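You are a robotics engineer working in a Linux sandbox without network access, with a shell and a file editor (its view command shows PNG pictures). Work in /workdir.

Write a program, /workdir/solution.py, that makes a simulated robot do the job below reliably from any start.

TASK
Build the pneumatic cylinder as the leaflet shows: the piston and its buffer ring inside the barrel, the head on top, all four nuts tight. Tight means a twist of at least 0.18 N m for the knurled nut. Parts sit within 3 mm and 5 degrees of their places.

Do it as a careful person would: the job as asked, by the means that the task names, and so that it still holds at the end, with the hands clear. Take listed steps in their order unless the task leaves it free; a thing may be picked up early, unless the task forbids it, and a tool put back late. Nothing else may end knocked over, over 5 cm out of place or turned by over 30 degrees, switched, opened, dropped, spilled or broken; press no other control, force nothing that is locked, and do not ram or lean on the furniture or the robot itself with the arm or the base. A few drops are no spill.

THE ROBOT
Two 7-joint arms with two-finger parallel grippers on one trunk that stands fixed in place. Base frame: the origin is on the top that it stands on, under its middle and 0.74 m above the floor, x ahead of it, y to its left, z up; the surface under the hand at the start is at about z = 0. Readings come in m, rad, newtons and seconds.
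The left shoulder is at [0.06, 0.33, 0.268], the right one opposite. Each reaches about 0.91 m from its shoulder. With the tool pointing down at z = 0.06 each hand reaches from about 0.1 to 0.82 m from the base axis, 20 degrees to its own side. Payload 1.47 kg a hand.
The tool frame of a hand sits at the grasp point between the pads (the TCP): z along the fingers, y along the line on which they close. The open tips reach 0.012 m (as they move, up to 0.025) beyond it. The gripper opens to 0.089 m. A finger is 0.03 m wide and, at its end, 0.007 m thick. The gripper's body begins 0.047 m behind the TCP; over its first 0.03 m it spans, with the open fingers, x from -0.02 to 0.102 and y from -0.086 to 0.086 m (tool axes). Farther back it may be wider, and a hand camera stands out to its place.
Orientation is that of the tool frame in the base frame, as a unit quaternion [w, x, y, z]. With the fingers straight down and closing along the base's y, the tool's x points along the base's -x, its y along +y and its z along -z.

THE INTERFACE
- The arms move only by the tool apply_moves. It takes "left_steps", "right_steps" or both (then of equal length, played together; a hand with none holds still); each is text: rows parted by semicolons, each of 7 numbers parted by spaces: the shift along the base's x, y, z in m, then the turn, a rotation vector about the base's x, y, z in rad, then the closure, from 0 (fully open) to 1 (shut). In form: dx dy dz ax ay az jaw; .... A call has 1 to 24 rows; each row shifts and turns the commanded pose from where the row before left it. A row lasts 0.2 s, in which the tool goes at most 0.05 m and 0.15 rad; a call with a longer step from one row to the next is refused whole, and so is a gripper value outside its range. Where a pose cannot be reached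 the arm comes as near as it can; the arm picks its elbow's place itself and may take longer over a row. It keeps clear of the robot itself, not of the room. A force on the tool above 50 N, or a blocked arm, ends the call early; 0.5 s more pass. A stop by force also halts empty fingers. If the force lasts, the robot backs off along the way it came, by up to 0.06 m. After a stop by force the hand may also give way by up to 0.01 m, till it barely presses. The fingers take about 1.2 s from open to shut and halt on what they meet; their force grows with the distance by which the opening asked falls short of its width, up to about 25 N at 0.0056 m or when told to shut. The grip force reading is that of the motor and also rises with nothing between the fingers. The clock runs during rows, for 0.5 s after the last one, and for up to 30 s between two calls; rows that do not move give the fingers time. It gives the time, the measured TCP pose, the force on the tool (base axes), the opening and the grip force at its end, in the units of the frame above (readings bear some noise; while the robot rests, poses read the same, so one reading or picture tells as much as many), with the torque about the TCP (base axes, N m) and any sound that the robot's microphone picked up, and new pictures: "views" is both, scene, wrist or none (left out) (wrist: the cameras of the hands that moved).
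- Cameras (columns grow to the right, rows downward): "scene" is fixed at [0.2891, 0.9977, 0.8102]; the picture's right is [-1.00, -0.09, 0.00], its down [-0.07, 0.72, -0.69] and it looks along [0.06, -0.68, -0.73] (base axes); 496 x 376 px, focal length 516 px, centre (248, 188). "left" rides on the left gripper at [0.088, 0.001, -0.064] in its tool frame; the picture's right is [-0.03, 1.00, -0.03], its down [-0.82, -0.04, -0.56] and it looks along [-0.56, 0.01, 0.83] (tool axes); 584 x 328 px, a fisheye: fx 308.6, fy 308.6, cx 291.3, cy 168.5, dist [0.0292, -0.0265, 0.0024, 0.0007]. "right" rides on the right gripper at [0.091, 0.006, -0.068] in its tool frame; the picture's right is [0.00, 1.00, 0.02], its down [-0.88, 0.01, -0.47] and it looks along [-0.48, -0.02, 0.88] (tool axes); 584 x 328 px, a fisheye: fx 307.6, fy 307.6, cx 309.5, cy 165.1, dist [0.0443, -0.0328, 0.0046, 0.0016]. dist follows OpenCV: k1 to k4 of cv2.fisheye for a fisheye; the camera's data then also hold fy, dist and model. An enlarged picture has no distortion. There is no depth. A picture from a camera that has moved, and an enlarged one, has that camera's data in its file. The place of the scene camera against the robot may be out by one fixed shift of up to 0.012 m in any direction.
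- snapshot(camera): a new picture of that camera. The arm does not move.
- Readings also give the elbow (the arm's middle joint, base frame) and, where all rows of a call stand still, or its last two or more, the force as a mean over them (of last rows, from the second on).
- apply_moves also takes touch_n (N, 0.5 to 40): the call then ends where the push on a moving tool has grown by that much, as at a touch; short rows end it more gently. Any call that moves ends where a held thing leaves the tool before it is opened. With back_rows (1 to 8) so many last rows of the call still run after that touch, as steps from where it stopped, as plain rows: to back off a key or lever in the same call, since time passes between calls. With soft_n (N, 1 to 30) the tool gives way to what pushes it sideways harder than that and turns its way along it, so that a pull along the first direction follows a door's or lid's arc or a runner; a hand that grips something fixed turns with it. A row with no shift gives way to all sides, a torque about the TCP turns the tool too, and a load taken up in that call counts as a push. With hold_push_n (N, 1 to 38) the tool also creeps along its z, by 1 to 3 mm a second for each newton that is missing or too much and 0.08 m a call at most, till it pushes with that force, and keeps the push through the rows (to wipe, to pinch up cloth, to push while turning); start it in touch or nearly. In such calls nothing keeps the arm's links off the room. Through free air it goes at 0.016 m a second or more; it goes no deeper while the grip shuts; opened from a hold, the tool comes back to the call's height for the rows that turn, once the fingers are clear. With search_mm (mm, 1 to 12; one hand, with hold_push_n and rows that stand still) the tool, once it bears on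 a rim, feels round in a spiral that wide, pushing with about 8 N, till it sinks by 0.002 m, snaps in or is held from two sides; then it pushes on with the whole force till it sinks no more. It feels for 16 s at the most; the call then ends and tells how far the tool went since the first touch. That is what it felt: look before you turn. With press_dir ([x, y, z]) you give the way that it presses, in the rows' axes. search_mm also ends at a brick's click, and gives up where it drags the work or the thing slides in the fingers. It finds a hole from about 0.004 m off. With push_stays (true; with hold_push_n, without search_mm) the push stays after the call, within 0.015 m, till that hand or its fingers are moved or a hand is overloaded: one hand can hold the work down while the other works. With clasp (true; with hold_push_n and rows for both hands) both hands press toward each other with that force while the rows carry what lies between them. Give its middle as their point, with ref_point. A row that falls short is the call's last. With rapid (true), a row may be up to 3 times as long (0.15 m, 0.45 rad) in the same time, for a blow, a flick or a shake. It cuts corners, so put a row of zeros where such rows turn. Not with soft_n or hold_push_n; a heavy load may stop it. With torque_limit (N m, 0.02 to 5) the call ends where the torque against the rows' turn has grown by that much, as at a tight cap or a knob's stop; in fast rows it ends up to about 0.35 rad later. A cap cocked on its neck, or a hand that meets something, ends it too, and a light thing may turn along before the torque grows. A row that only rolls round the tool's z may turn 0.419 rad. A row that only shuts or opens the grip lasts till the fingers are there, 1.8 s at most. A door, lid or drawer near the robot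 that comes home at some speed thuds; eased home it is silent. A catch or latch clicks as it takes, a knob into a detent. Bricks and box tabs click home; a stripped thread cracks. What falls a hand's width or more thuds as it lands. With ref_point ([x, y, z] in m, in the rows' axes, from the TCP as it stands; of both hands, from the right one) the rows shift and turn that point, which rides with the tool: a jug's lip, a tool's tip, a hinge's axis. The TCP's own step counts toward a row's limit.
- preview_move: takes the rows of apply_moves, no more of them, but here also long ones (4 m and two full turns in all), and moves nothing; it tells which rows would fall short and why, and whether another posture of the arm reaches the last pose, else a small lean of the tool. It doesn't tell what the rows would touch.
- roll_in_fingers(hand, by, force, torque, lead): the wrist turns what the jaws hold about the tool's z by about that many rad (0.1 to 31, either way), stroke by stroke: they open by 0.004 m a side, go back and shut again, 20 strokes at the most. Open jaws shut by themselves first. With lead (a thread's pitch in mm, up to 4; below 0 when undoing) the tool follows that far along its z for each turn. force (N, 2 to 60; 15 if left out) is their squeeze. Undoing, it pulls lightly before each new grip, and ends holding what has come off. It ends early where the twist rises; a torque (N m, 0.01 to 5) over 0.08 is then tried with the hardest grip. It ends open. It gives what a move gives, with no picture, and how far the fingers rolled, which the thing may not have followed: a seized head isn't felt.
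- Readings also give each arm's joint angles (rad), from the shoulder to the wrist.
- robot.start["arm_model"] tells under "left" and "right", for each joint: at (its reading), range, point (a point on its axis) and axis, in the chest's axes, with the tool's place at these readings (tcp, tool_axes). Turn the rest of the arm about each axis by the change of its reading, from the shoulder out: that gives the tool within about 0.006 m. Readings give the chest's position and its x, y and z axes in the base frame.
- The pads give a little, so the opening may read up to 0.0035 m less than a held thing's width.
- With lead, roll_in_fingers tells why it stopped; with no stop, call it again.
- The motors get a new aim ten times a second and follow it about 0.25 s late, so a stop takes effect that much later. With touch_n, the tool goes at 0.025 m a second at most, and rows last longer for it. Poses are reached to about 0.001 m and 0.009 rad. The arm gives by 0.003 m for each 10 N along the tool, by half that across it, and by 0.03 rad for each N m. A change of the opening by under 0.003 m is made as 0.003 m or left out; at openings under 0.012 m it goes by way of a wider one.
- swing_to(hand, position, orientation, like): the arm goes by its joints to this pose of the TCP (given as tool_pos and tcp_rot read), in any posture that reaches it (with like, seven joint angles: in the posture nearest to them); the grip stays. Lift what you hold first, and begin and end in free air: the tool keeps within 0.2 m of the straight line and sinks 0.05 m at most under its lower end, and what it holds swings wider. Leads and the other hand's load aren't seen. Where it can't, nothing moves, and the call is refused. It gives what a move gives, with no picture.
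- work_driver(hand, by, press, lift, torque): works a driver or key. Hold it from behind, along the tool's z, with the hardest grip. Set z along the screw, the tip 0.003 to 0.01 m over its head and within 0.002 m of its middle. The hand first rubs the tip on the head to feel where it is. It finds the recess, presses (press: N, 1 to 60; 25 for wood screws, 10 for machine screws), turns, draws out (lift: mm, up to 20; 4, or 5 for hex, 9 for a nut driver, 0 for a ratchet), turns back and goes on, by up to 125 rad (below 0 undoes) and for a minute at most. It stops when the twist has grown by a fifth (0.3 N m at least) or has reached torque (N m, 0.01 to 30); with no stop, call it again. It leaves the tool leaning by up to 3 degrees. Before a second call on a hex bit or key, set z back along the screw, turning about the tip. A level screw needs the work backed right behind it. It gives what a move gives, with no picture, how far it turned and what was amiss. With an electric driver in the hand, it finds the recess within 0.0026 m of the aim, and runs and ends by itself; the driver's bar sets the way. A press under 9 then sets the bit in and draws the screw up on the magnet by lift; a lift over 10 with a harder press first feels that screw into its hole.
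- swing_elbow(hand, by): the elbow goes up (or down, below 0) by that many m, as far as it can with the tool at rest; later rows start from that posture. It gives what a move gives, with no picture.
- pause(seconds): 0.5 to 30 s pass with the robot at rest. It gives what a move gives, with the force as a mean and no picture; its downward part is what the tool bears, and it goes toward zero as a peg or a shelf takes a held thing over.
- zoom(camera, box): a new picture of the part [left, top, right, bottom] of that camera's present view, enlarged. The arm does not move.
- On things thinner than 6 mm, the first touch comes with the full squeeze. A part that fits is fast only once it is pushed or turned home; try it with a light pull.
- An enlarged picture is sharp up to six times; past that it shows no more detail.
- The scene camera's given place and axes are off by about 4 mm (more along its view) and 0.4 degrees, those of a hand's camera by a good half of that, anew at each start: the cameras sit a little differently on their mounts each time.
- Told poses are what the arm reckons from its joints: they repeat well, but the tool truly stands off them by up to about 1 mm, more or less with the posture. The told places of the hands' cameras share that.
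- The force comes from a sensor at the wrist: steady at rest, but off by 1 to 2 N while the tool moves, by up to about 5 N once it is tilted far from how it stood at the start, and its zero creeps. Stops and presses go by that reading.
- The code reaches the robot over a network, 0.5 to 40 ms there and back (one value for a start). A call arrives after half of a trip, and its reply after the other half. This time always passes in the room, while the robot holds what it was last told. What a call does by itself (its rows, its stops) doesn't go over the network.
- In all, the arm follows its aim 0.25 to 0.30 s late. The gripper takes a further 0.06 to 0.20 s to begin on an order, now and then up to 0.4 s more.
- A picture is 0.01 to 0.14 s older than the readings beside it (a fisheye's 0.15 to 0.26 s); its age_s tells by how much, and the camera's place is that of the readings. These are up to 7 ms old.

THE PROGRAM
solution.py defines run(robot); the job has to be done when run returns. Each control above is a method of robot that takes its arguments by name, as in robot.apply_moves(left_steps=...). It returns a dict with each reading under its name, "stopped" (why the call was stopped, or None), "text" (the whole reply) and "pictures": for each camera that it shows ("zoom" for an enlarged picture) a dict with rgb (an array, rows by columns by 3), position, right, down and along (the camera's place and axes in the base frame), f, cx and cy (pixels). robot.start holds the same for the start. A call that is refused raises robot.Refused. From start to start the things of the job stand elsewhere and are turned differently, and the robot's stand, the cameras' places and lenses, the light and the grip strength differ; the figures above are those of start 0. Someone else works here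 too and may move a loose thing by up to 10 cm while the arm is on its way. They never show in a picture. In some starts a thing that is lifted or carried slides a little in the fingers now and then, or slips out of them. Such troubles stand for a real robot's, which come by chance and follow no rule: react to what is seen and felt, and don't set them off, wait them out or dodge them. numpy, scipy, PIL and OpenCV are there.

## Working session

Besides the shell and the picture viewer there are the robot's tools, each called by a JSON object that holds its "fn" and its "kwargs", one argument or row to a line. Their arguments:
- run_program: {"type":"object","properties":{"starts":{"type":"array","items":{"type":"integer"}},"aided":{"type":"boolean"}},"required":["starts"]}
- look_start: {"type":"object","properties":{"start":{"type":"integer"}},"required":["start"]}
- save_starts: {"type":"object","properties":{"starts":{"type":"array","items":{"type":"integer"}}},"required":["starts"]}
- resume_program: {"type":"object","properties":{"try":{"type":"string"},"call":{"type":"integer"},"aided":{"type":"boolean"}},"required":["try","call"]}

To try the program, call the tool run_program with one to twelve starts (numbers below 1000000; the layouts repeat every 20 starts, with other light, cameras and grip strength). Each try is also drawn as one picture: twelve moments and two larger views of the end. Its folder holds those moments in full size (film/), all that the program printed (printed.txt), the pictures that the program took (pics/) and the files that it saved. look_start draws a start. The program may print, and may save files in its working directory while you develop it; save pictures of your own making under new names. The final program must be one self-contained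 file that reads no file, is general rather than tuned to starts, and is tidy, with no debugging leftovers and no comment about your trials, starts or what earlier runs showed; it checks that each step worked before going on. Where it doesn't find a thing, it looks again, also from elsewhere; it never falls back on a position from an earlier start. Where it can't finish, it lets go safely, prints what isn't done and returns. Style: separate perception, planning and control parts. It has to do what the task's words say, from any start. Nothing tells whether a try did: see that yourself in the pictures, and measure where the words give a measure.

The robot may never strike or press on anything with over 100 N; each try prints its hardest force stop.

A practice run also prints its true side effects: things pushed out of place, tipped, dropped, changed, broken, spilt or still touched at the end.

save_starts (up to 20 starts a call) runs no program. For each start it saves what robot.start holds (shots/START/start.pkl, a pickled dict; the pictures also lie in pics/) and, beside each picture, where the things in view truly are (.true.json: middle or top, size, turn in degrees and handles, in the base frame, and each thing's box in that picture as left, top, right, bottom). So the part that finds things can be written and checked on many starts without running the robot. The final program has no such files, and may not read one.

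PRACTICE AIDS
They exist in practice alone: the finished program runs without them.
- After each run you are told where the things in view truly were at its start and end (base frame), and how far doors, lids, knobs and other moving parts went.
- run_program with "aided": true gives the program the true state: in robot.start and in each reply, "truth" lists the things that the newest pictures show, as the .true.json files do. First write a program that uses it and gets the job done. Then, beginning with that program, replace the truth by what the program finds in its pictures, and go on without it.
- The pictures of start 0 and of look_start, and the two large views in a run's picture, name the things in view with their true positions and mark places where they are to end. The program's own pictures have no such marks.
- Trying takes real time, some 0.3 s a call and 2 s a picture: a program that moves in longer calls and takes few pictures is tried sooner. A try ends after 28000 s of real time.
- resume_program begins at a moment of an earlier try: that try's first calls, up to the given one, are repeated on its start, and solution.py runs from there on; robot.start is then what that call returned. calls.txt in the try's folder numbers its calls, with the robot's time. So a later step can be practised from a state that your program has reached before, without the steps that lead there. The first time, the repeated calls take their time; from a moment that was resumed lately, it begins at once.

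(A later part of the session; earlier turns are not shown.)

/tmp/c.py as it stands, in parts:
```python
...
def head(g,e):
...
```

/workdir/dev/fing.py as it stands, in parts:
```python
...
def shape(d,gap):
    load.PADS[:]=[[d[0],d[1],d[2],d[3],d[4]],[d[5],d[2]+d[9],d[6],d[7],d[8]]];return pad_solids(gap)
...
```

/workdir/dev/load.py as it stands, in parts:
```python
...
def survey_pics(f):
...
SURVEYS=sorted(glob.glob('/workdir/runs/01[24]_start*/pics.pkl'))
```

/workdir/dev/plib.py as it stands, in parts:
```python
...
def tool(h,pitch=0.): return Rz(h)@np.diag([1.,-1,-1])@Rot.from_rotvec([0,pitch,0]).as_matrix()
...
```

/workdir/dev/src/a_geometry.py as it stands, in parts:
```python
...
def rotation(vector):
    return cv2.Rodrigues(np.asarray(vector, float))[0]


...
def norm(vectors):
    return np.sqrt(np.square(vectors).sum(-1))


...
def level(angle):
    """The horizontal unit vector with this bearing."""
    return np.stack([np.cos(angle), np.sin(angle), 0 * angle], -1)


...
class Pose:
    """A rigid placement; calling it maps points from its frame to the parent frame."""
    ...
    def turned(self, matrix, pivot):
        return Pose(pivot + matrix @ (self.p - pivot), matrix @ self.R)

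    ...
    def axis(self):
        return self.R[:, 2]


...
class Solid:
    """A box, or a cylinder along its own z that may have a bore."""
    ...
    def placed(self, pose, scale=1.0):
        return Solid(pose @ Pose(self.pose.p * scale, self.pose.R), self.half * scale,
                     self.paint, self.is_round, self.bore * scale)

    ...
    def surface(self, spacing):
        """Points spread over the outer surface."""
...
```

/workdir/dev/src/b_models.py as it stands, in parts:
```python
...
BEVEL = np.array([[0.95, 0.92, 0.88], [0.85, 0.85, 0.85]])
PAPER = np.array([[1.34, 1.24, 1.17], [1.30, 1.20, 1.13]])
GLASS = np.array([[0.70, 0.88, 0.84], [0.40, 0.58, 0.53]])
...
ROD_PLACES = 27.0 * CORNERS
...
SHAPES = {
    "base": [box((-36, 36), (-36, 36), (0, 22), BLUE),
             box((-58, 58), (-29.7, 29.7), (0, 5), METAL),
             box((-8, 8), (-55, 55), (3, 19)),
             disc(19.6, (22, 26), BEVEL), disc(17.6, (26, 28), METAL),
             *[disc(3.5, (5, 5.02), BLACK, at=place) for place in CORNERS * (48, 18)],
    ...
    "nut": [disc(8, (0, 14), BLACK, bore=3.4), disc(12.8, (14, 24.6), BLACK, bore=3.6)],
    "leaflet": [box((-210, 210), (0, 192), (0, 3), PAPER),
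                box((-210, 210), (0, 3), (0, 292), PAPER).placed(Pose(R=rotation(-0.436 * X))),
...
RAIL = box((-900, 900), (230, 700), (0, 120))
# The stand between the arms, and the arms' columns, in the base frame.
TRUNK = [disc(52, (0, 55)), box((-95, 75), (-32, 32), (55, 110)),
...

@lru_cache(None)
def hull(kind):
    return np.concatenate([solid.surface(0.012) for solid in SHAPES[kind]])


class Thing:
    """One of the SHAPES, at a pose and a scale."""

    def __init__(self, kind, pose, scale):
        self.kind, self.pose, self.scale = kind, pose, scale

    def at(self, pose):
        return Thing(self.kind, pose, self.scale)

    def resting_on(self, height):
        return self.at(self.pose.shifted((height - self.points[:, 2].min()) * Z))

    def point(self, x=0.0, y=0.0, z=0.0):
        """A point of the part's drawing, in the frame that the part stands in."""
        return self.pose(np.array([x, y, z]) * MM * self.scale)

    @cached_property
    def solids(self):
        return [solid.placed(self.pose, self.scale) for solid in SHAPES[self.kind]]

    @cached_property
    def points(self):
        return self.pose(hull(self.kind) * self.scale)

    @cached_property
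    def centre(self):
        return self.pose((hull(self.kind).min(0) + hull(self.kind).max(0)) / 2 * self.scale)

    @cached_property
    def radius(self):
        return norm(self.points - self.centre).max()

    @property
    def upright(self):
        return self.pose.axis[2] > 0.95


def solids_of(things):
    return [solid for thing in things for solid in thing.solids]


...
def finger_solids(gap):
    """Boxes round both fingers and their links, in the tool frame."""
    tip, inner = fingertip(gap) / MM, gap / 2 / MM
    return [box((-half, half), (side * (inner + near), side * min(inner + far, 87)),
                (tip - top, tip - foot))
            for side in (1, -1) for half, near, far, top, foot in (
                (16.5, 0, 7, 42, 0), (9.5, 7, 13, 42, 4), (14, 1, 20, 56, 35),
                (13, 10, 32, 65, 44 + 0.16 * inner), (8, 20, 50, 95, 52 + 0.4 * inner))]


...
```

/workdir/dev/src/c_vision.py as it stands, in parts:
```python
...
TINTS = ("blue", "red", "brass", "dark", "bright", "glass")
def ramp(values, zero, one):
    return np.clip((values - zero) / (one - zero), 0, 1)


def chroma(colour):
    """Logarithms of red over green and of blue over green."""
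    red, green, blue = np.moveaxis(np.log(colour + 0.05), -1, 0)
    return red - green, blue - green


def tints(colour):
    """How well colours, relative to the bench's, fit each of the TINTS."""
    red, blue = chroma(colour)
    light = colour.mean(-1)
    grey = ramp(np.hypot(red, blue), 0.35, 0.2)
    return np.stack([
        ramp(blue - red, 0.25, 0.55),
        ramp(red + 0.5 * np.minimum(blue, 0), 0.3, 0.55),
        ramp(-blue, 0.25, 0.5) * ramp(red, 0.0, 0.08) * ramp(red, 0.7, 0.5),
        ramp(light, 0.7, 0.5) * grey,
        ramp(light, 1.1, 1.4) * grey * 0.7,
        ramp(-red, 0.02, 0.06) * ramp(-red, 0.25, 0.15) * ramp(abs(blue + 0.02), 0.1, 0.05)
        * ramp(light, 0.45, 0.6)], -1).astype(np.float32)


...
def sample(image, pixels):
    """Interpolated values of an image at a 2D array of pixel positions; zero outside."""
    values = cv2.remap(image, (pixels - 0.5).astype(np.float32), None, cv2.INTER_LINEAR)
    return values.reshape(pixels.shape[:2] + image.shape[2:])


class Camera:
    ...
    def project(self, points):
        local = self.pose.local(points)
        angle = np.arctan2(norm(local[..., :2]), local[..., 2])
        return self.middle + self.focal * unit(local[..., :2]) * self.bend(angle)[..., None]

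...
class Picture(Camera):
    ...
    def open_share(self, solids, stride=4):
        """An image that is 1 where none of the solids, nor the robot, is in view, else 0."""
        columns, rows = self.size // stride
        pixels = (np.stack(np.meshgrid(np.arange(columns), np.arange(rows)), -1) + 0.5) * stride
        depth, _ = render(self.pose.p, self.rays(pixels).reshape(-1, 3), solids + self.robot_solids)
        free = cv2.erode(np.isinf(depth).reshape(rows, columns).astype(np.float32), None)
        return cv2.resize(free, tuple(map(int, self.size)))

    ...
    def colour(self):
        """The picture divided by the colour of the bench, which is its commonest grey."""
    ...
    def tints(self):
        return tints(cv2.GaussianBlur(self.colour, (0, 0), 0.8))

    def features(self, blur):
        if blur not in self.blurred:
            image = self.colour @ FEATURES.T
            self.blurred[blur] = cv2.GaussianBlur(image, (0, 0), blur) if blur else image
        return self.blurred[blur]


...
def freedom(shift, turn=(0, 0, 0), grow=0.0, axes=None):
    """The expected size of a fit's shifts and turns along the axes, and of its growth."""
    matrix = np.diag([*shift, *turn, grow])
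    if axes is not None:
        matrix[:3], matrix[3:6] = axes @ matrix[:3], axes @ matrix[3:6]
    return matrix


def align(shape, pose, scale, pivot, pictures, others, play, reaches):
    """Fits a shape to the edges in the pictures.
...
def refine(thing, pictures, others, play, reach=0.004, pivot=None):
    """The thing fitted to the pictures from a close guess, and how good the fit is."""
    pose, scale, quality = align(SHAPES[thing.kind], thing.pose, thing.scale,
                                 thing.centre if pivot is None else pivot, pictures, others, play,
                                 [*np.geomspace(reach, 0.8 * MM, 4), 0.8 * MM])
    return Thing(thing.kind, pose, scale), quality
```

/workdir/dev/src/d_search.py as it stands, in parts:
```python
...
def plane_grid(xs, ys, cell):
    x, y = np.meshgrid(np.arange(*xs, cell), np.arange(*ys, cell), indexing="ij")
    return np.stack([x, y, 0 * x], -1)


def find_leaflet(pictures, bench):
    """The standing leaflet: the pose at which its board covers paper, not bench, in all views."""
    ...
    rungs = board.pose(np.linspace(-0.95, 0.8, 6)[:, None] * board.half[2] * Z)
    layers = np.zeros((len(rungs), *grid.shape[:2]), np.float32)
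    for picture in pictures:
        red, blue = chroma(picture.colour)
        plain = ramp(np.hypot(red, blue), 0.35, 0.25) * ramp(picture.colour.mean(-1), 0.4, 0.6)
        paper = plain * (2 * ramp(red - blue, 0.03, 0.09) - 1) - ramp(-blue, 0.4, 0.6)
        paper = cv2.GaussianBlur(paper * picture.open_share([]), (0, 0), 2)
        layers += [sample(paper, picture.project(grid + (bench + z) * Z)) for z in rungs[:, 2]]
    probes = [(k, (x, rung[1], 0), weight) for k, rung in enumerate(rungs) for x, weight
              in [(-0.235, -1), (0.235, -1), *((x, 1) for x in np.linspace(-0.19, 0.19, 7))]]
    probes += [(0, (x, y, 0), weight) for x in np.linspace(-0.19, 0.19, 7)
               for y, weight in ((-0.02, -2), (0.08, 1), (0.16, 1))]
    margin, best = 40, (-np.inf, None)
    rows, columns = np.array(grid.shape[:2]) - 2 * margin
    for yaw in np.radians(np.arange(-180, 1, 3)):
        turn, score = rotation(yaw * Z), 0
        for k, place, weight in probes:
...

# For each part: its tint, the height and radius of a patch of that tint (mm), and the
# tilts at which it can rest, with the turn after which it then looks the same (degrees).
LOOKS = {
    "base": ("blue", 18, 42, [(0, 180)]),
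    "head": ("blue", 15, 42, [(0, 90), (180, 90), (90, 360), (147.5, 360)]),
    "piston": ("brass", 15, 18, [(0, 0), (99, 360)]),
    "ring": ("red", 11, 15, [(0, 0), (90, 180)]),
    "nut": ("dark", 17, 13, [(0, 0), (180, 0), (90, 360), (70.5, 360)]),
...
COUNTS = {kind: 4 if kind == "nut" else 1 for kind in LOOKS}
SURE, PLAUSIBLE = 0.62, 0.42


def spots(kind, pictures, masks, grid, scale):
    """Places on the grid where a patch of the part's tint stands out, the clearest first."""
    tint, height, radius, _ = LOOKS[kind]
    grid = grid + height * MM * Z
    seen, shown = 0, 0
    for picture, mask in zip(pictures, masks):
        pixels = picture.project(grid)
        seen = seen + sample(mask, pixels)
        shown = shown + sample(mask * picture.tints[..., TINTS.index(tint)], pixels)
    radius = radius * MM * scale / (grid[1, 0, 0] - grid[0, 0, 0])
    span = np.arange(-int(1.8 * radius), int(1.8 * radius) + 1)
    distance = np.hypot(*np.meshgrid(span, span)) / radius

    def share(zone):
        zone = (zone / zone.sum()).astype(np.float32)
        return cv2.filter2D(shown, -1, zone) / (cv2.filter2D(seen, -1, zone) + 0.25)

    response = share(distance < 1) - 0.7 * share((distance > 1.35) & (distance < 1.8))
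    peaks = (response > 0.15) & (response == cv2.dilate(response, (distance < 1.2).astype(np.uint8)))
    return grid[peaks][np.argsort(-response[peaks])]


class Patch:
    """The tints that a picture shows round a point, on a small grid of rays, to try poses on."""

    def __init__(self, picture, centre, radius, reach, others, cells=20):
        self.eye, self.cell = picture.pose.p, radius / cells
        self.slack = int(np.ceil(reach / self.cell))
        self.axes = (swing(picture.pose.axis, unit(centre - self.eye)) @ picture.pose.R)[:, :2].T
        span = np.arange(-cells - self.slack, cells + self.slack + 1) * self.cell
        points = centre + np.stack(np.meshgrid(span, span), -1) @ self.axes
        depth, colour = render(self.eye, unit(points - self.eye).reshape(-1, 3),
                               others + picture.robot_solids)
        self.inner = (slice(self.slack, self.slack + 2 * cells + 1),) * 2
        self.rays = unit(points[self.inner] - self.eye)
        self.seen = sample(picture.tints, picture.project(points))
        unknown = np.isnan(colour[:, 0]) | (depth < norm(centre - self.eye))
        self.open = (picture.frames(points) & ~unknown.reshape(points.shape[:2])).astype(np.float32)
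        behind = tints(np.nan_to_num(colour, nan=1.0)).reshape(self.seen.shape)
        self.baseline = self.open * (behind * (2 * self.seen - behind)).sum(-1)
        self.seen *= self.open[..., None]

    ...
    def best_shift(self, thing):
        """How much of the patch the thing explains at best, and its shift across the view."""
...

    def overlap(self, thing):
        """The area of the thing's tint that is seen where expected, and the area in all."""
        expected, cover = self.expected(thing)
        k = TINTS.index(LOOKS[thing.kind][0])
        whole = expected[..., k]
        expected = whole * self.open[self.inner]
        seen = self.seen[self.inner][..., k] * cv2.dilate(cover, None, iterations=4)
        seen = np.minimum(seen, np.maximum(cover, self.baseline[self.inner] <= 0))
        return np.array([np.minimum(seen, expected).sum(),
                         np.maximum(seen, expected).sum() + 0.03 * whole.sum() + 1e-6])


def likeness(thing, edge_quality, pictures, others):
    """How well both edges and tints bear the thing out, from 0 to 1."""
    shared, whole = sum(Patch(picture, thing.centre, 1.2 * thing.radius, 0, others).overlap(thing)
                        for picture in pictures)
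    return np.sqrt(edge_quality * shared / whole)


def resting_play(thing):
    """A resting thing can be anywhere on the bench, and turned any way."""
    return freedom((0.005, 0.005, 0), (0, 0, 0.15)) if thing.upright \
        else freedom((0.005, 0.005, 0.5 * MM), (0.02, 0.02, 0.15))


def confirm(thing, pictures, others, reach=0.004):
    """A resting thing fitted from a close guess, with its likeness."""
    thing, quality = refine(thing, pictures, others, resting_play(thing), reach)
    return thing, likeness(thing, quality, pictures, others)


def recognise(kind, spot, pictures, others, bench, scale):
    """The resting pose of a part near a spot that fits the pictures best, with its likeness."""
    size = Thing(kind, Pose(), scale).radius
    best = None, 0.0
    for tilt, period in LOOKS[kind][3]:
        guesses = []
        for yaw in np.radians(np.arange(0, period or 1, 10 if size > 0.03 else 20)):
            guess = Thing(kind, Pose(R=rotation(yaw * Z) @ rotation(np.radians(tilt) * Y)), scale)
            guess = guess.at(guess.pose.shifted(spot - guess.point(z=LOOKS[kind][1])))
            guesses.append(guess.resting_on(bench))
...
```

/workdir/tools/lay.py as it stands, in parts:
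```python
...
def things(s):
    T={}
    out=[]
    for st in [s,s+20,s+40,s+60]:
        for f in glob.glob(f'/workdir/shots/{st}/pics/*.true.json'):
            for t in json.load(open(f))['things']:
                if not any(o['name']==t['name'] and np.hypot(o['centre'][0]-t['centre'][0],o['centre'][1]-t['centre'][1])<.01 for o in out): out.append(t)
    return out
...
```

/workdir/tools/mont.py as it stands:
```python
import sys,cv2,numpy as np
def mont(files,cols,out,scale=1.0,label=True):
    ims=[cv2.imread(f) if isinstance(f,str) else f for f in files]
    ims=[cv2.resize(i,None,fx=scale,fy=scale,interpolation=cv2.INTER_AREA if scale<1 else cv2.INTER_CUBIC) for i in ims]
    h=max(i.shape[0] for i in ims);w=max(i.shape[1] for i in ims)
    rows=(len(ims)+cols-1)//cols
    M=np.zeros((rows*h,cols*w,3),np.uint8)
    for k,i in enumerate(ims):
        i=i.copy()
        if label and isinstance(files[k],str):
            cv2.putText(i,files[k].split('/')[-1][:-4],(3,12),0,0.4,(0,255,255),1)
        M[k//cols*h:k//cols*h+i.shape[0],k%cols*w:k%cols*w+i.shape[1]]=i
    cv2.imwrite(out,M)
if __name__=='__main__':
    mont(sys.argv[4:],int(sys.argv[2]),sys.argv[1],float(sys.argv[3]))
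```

```bash
cd /workdir/dev && python3 - <<'E'
s=open('src/b_models.py').read()
s=s.replace("PAPER = np.array([[1.34, 1.24, 1.17], [1.30, 1.20, 1.13]])","PAPER = np.array([[1.25, 1.15, 1.08], [1.20, 1.10, 1.03]])")
a=s.index('    "leaflet": [');b=s.index('# The stand between')
s=s[:a]+'''    "leaflet": [box((-210, 210), (0, 192), (0, 5), PAPER),
                box((-210, 210), (0, 3), (0, 299), PAPER).placed(
                    Pose(6 * MM * Z, rotation(-np.pi / 6 * X))),
                *[box((x - 3, x + 3), (150, 192), (0, 220)) for x in (-147, 147)]],
}
# Where the parts sit in the base's frame, in the leaflet's order.
SEATS = (("barrel", (0, 0, 22)), ("piston", (0, 0, 28)), ("ring", (0, 0, 44)), ("head", (0, 0, 87)),
         *(("nut", (x, y, 104)) for x, y in ROD_PLACES))
# The bench's back rail, in the frame of the leaflet, which stands roughly parallel to it.
RAIL = [box((-900, 900), (0, 500), (0, 105)).placed(Pose(0.21 * Y, rotation(skew * Z)))
        for skew in (-0.14, 0.14)]
'''+s[b:]
a=s.index('@lru_cache(None)\ndef hull');b=s.index('def solids_of')
s=s[:a]+'''@lru_cache(None)
def drawing(kind, fitted):
    """The solids of a shape with the parts that are fitted to it, and points on their surface."""
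    solids = SHAPES[kind] + [solid.placed(Pose(np.array(place) * MM))
                             for part, place in fitted for solid in SHAPES[part]]
    return solids, np.concatenate([solid.surface(0.014) for solid in solids])


class Thing:
    """One of the SHAPES at a pose and a scale; the base also lists its filled SEATS."""

    def __init__(self, kind, pose, scale, fitted=()):
        self.kind, self.pose, self.scale, self.fitted = kind, pose, scale, fitted
        self.shape, hull = drawing(kind, fitted)
        self.points = pose(hull * scale)
        self.centre = pose((hull.min(0) + hull.max(0)) / 2 * scale)
        self.radius = norm(self.points - self.centre).max()
        self.tilt = np.arccos(np.clip(pose.axis[2], -1, 1))

    def at(self, pose, scale=None):
        return Thing(self.kind, pose, scale or self.scale, self.fitted)

    def shifted(self, offset):
        return self.at(self.pose.shifted(offset))

    def resting_on(self, height):
        return self.shifted((height - self.points[:, 2].min()) * Z)

    def point(self, x=0.0, y=0.0, z=0.0):
        """A point of the drawing, in the frame that the thing stands in."""
        return self.pose(np.array([x, y, z]) * MM * self.scale)

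    def seated(self, seat):
        """The part of a seat, as it sits on this base."""
        return Thing(seat[0], Pose(self.point(*seat[1]), self.pose.R), self.scale)

    @cached_property
    def solids(self):
        return [solid.placed(self.pose, self.scale) for solid in self.shape]


'''+s[b:]
s=s.replace("(16.5, 0, 7, 42, 0), (9.5, 7, 13, 42, 4)","(13.5, 0, 7, 3, 0), (16.5, 0, 7, 42, 3), (9.5, 7, 12.5, 42, 4)").replace("(14, 1, 20, 56, 35),\n                (13","\n                (14, 1, 20, 56, 35), (13").replace("4), \n","4),\n").replace("inner), (8,","inner),\n                (8,")
open('src/b_models.py','w').write(s)

s=open('src/c_vision.py').read()
s=s.replace("ramp(-blue, 0.25, 0.5) * ramp(red, 0.0, 0.08)","ramp(-blue, 0.17, 0.35) * ramp(red, 0.0, 0.06)")
s=s.replace("ramp(-red, 0.02, 0.06)","ramp(-red, 0.015, 0.05)")
s=s.replace("align(SHAPES[thing.kind], thing.pose","align(thing.shape, thing.pose").replace("return Thing(thing.kind, pose, scale), quality","return thing.at(pose, scale), quality")
open('src/c_vision.py','w').write(s)

s=open('src/d_search.py').read()
a=s.index("    probes = [(k,");b=s.index("# For each part: its tint")
s=s[:a]+'''    probes = [(k, x, rung[1], weight) for k, rung in enumerate(rungs) for x, weight
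              in [(-0.225, -2), (0.225, -2), *((x, 1) for x in np.linspace(-0.2, 0.2, 7))]]
    probes += [(0, x, y, weight) for x in np.linspace(-0.2, 0.2, 7)
               for y, weight in ((-0.015, -2), (0.08, 1), (0.16, 1))]
    margin = 40
    rows, columns = np.array(grid.shape[:2]) - 2 * margin

    def fit(scale):
        best = -np.inf, None
        for yaw in np.radians(np.arange(-180, 1, 3)):
            turn, score = rotation(yaw * Z), 0
            for k, x, y, weight in probes:
                i, j = margin + np.round(turn[:2, :2] @ (x * scale, y) / cell).astype(int)
                score = score + weight * layers[k, i:i + rows, j:j + columns]
            if score.max() > best[0]:
                i, j = np.unravel_index(score.argmax(), score.shape)
                best = score.max(), Pose(grid[i + margin, j + margin] + bench * Z, turn)
        leaflet = Thing("leaflet", best[1], scale)
        for reach in (0.02, 0.01):
            leaflet, quality = refine(leaflet, pictures, [],
                                      freedom((0.01, 0.01, 0.005), (0, 0, 0.05), 0.04), reach)
        return leaflet, quality

    return max(map(fit, np.linspace(0.91, 1.09, 5)), key=lambda entry: entry[1])


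'''+s[b:]
s=s.replace("SURE, PLAUSIBLE = 0.62, 0.42\n",'''PLAUSIBLE, CERTAIN = 0.5, 0.78


def marker_height(part):
    """The height of the part's patch of tint; on a closed cylinder that is the head."""
    return 100 if SEATS[3] in part.fitted else LOOKS[part.kind][1]
''')
a=s.index("def spots(");b=s.index("class Patch")
s=s[:a]+'''def spots(part, pictures, masks, grid):
    """Places on the grid where a patch of the part's tint stands out from the bench, best first."""
    tint, _, radius, _ = LOOKS[part.kind]
    grid = grid + marker_height(part) * MM * Z
    seen, tinted, bare = sum(
        np.array([sample(mask * layer, picture.project(grid))
                  for layer in (1, picture.tints[..., TINTS.index(tint)], picture.bare)])
        for picture, mask in zip(pictures, masks))
    radius = radius * MM * part.scale / (grid[1, 0, 0] - grid[0, 0, 0])
    span = np.arange(-int(2.8 * radius), int(2.8 * radius) + 1)
    distance = np.hypot(*np.meshgrid(span, span)) / radius

    def share(layer, near, far):
        zone = ((distance >= near) & (distance < far)).astype(np.float32)
        return cv2.filter2D(layer, -1, zone) / (cv2.filter2D(seen, -1, zone) + zone.sum() / 4)

    response = share(tinted, 0, 1) - 0.7 * share(tinted, 1.35, 1.8)
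    response *= ramp(share(bare, 1.5, 2.8), 0.15, 0.4)
    peaks = (response > 0.12) & (response == cv2.dilate(response, (distance < 1.2).astype(np.uint8)))
    return grid[peaks][np.argsort(-response[peaks])]


'''+s[b:]
a=s.index("    def overlap(")
s=s[:a]+'''    def overlap(self, thing):
        """Areas of the thing's tint: seen where expected, either of the two, in view, in all."""
        expected, cover = self.expected(thing)
        k = TINTS.index(LOOKS[thing.kind][0])
        visible = expected[..., k] * self.open[self.inner]
        rim = cv2.dilate(cover, None, iterations=4) * (self.behind[self.inner][..., k] < 0.3)
        seen = self.seen[self.inner][..., k] * np.maximum(cover, rim)
        return np.sum([np.minimum(seen, visible), np.maximum(seen, visible), visible,
                       expected[..., k]], (1, 2)) + 1e-6


def tint_match(thing, pictures, others):
    """How well the thing's tint is where it should be, and how many views' worth can be seen."""
    shared, either, visible, whole = sum(
        Patch(picture, thing.centre, 1.2 * thing.radius, 0, others).overlap(thing)
        for picture in pictures)
    return shared / (either + 0.03 * whole), visible / whole * len(pictures)


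def confirm(thing, pictures, others, reach=0.004, grow=0.0):
    """A resting thing fitted from a close guess, and how well edges and tints bear it out."""
    rock = 0.02 if thing.tilt > 0.1 else 0
    play = freedom((0.005, 0.005, 0.4 * MM + 0.1 * grow), (rock, rock, 0.15), grow)
    thing, quality = refine(thing, pictures, others, play, reach)
    return thing, np.sqrt(quality * tint_match(thing, pictures, others)[0])


def recognise(part, spot, pictures, others, bench, grow=0.0):
    """The resting pose of a part near a spot that fits the pictures best, and how well."""
    best = part, 0.0
    for tilt, period in LOOKS[part.kind][3]:
        guesses = []
        for yaw in np.radians(np.arange(0, period or 1, 10 if part.radius > 0.03 else 20)):
            guess = part.at(Pose(R=rotation(yaw * Z) @ rotation(np.radians(tilt) * Y)))
            guesses.append(guess.shifted(spot - guess.point(z=marker_height(part))).resting_on(bench))
        centre = np.mean([guess.centre for guess in guesses], 0)
        radius = part.radius + norm(guesses[0].centre - centre)
        patch = Patch(pictures[0], centre, radius, 0.008 + part.radius / 4, others,
                      int(np.clip(radius / (2.5 * MM), 14, 32)))
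        (_, shift), guess = max(((patch.best_shift(guess), guess) for guess in guesses),
                                key=lambda entry: entry[0][0])
        ray = centre + shift - patch.eye
        thing, score = confirm(guess.shifted(shift - ray * shift[2] / ray[2]), pictures, others,
                               0.003 + part.radius / 20, grow)
        if score > best[1] + (0.04 if tilt and best[0].tilt < 0.1 else 0):
            best = thing, score
        if best[1] > CERTAIN:
            break
    return best


def clear_views(place, pictures, masks):
    """The few pictures that show a place best."""
    ring = place + 0.025 * level(np.arange(8) * np.pi / 4)
    merits = [sample(mask, picture.project(ring[None])).mean() ** 2 / norm(place - picture.pose.p)
              for picture, mask in zip(pictures, masks)]
    return [pictures[k] for k in np.argsort(merits)[::-1][:3] if merits[k] >= 0.4 * max(merits)]


def locate_held(thing, tool, grip_point, picture, others):
    """A held thing as it is now: it may have slid and swung between the pads."""
    play = freedom((0.004, 0.4 * MM, 0.004), (0.004, 0.12, 0.08), axes=tool.R)
    best = refine(thing, [picture], others, play, 0.002, grip_point)
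    if best[1] < 0.7:
        patch = Patch(picture, thing.centre, 1.3 * thing.radius, 0.014, others, 28)
        for angle in np.radians([0, -10, 10, -22, 22]):
            guess = thing.at(thing.pose.turned(rotation(angle * tool.R[:, 1]), grip_point))
            shift = patch.best_shift(guess)[1]
            guess = guess.shifted(shift - (shift @ tool.R[:, 1]) * tool.R[:, 1])
            fit = refine(guess, [picture], others, play, 0.003, grip_point)
            if fit[1] > best[1] + 0.03:
                best = fit
    return best


class Scene:
    """What is known of the bench: its height, the leaflet, and the parts that are not in a hand."""

    def __init__(self):
        self.bench, self.scale, self.sized = 0.0, 1.0, False
        self.leaflet = None
        self.things = []
        self.fitted = ()

    @property
    def furniture(self):
        if not self.leaflet:
            return []
        solids = self.leaflet.solids + [solid.placed(self.leaflet.pose) for solid in RAIL]
        return [Solid(solid.pose, solid.half + 0.004) for solid in solids]

    @property
    def base(self):
        return next(iter(self.of_kind("base")), None)

    def of_kind(self, kind):
        return [thing for thing in self.things if thing.kind == kind]

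    def missing(self, kind):
        return COUNTS[kind] - len(self.of_kind(kind)) - [part for part, _ in self.fitted].count(kind)

    def surroundings(self, thing=None):
        return self.furniture + solids_of(other for other in self.things if other is not thing)

    def replace(self, old, new):
        self.things = [thing for thing in self.things if thing is not old] + ([new] if new else [])
        return new

    def fit_part(self, seat):
        self.fitted += (seat,)
        self.replace(self.base, Thing("base", self.base.pose, self.scale, self.fitted))

    def gauge(self, pictures, reach):
        """Takes the bench's height and the kit's size from several views of the base."""
        base, quality = refine(self.base, pictures, self.surroundings(self.base),
                               freedom((0.005,) * 3, (0, 0, 0.05), 0.03), reach)
        if quality > PLAUSIBLE:
            self.replace(self.base, base)
            self.bench, self.scale, self.sized = base.pose.p[2], base.scale, True
            self.things = [thing.at(thing.pose, self.scale).resting_on(self.bench)
                           for thing in self.things]
        return quality > PLAUSIBLE

    def update(self, pictures):
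        """Checks the known things that the pictures show, and looks for those that are missing."""
        masks = [picture.open_share(self.furniture) for picture in pictures]
        for thing in list(self.things):
            self.replace(thing, self.recheck(thing, clear_views(thing.centre, pictures, masks)))
        for kind in COUNTS:
            if self.missing(kind):
                self.search(kind, pictures, masks)
            if self.base and not self.sized:
                self.gauge(pictures, 0.005)

    def recheck(self, thing, views):
        others = self.surroundings(thing)
        match, visible = tint_match(thing, views, others)
        if visible < 0.7 or norm(thing.centre - views[0].pose.p) > 0.6:
            return thing
        if match < 0.12:
            return None
        found, score = confirm(thing, views, others)
        if score < PLAUSIBLE + 0.1:
            found, score = recognise(thing, thing.point(z=marker_height(thing)), views, others,
                                     self.bench)
        return found if score > PLAUSIBLE else thing

    def search(self, kind, pictures, masks):
        part = Thing(kind, Pose(), self.scale, self.fitted if kind == "base" else ())
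        grid = plane_grid((-0.12, 0.85), (-0.85, 0.85), 0.004) + self.bench * Z
        known = [thing for thing in self.things if LOOKS[thing.kind][0] == LOOKS[kind][0]]
        places = [spot for spot in spots(part, pictures, masks, grid)
                  if all(norm((spot - thing.centre)[:2]) > 0.02 for thing in known)]
        finds = [recognise(part, spot, clear_views(spot, pictures, masks), self.surroundings(),
                           self.bench, 0.0 if self.sized else 0.05)
                 for spot in places[:self.missing(kind) + 3]]
        for thing, score in sorted(finds, key=lambda entry: -entry[1]):
            overlaps = any(solid.distance(thing.points).min() < -0.005
                           for solid in solids_of(self.things))
            if self.missing(kind) and not overlaps and score > PLAUSIBLE + 0.1 * (thing.tilt > 0.1):
                self.things.append(thing)


'''
s=s.replace("""        behind = tints(np.nan_to_num(colour, nan=1.0)).reshape(self.seen.shape)
        self.baseline = self.open * (behind * (2 * self.seen - behind)).sum(-1)""","""        self.behind = tints(np.nan_to_num(colour, nan=1.0)).reshape(self.seen.shape)
        self.baseline = self.open * (self.behind * (2 * self.seen - self.behind)).sum(-1)""")
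open('src/d_search.py','w').write(s)
s=open('src/c_vision.py').read()
s=s.replace("    def features(self, blur):",'''    @cached_property
    def bare(self):
        """Where the picture shows the bench itself."""
        return ramp(np.hypot(*chroma(self.colour)), 0.08, 0.04) * ramp(self.colour.mean(-1), 0.4, 0.55)

    def features(self, blur):''')
open('src/c_vision.py','w').write(s)
E
cat > surv.py <<'E'
from load import *
import load
sel=sys.argv[1:];notes=[]
_r=load.recognise
def rec(*a):
    r=_r(*a);notes.append(r);return r
load.recognise=rec
for f in SURVEYS:
    if sel and f.split('start')[1].split('/')[0] not in sel: continue
    name,pics,T=survey_pics(f);t0=time.time();notes.clear()
    S=Scene();S.leaflet,q=find_leaflet(pics,0.);t=T['leaflet'][0];L=S.leaflet;t1=time.time()
    S.bench=L.pose.p[2]
    S.update(pics)
    out=''
    for th,sc in notes:
        e=min(norm((th.centre-t['centre'])[:2]) for t in T[th.kind])*1e3
        out+=(' %s %.2f(%.0f)'%(th.kind[:3],sc,e) if e<15 else ' [%s %.2f]'%(th.kind[:3],sc) if sc>.4 else '')+('' if th.tilt<.1 or (e>=15 and sc<=.4) else 'L')
    print(name,'q%.2f'%q,'%.0f'%(norm(L.centre-t['centre'])*1e3),'z %.1f (%.1f) s %.3f'%((S.bench-t['foot_top_z'][0])*1e3,(L.pose.p[2]-t['foot_top_z'][0])*1e3,S.scale-T['base'][0]['size'][2]/.1113),'t%.0f'%(time.time()-t0),len(S.things),out)
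E
export OMP_NUM_THREADS=1 OPENBLAS_NUM_THREADS=1; time python3 surv.py
```

```text
1 q0.83 2 z -2.4 (1.8) s -0.005 t4 9  [bas 0.42] bas 0.69(9) hea 0.85(0) pis 0.67(2) rin 0.85(0) nut 0.87(0) nut 0.84(1) nut 0.86(1) nut 0.84(1) [nut 0.49]L [nut 0.43]L bar 0.70(2)
6 q0.86 1 z -1.7 (0.5) s -0.005 t4 9  [bas 0.45] bas 0.73(11) hea 0.88(2) pis 0.64(2) rin 0.87(2) nut 0.87(2) nut 0.87(2) nut 0.83(2) nut 0.77(3) bar 0.72(1)
7 q0.75 3 z 0.7 (3.9) s -0.003 t5 9  bas 0.76(9) hea 0.80(1) pis 0.58(0) rin 0.81(0) nut 0.83(1) nut 0.83(1) nut 0.84(1) nut 0.84(1) [nut 0.58]L [nut 0.54]L bar 0.79(0)
9 q0.98 1 z -1.0 (1.7) s -0.002 t4 9  bas 0.75(9) hea 0.81(0) pis 0.66(1) rin 0.85(1) nut 0.84(1) nut 0.85(1) nut 0.83(1) nut 0.83(1) [nut 0.44]L bar 0.73(2)
100 q0.70 3 z -0.5 (3.6) s -0.001 t4 9  [bas 0.41] bas 0.74(9) hea 0.84(1) pis 0.70(1) rin 0.86(2) nut 0.84(1) nut 0.87(1) nut 0.86(1) nut 0.85(2) [nut 0.59]L [nut 0.49]L bar 0.78(2)
101 q0.83 4 z 1.5 (4.2) s -0.010 t4 9  bas 0.68(10) hea 0.85(1) pis 0.67(1) rin 0.87(1) nut 0.83(1) nut 0.85(1) nut 0.83(1) nut 0.84(1) [nut 0.57]L [nut 0.57]L bar 0.75(1)
104 q0.95 1 z 1.1 (1.1) s 0.003 t6 9  [bas 0.41] bas 0.59(9) hea 0.83(0) pis 0.64(1) rin 0.84(0) nut 0.86(2) nut 0.85(2) nut 0.77(1) nut 0.79(2) bar 0.70(2)
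105 q0.93 2 z -0.0 (0.8) s -0.000 t4 9  [bas 0.41] bas 0.72(11) hea 0.82(2) pis 0.62(2) rin 0.86(2) nut 0.84(2) nut 0.85(2) nut 0.83(1) nut 0.78(2) [nut 0.45]L [nut 0.44]L [nut 0.43]L bar 0.59(2)
108 q0.95 1 z -1.2 (1.3) s -0.004 t5 9  [bas 0.41] bas 0.66(9) hea 0.80(2) pis 0.66(1) rin 0.82(1) nut 0.82(0) nut 0.77(0) nut 0.80(0) nut 0.75(1) [nut 0.40] bar 0.71(1)
109 q0.97 2 z 0.2 (2.3) s -0.004 t4 9  bas 0.68(8) hea 0.81(2) pis 0.64(1) rin 0.82(2) nut 0.83(1) nut 0.84(1) nut 0.86(1) nut 0.82(1) [nut 0.47]L bar 0.71(2)
111 q0.86 2 z 0.7 (1.3) s -0.006 t4 9  [bas 0.40] bas 0.78(8) hea 0.84(3) pis 0.61(2) rin 0.85(3) nut 0.84(2) nut 0.87(2) nut 0.86(2) nut 0.84(2) [nut 0.47]L bar 0.76(3)
112 q0.88 3 z 1.3 (2.8) s -0.006 t4 9  bas 0.79(10) hea 0.78(0) pis 0.64(1) rin 0.86(1) nut 0.86(1) nut 0.87(1) nut 0.85(1) nut 0.84(1) bar 0.68(1)
114 q0.82 3 z -1.0 (3.3) s -0.005 t5 9  bas 0.72(8) hea 0.78(1) pis 0.61(1) rin 0.85(1) nut 0.80(1) nut 0.82(0) nut 0.83(1) nut 0.70(2) [nut 0.42] [nut 0.54]L [nut 0.42] bar 0.68(4)
116 q0.97 1 z -1.0 (0.1) s 0.000 t4 9  bas 0.73(9) hea 0.80(1) pis 0.62(1) rin 0.85(1) nut 0.85(1) nut 0.81(1) nut 0.82(1) nut 0.77(2) bar 0.55(1)
118 q0.81 3 z 1.7 (4.2) s -0.004 t4 9  [bas 0.40] bas 0.76(11) hea 0.86(1) pis 0.60(2) rin 0.83(1) nut 0.85(1) nut 0.85(2) nut 0.82(1) nut 0.84(1) [nut 0.52]L bar 0.69(2)
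real	1m10.614s
user	1m8.578s
sys	0m1.286s
```

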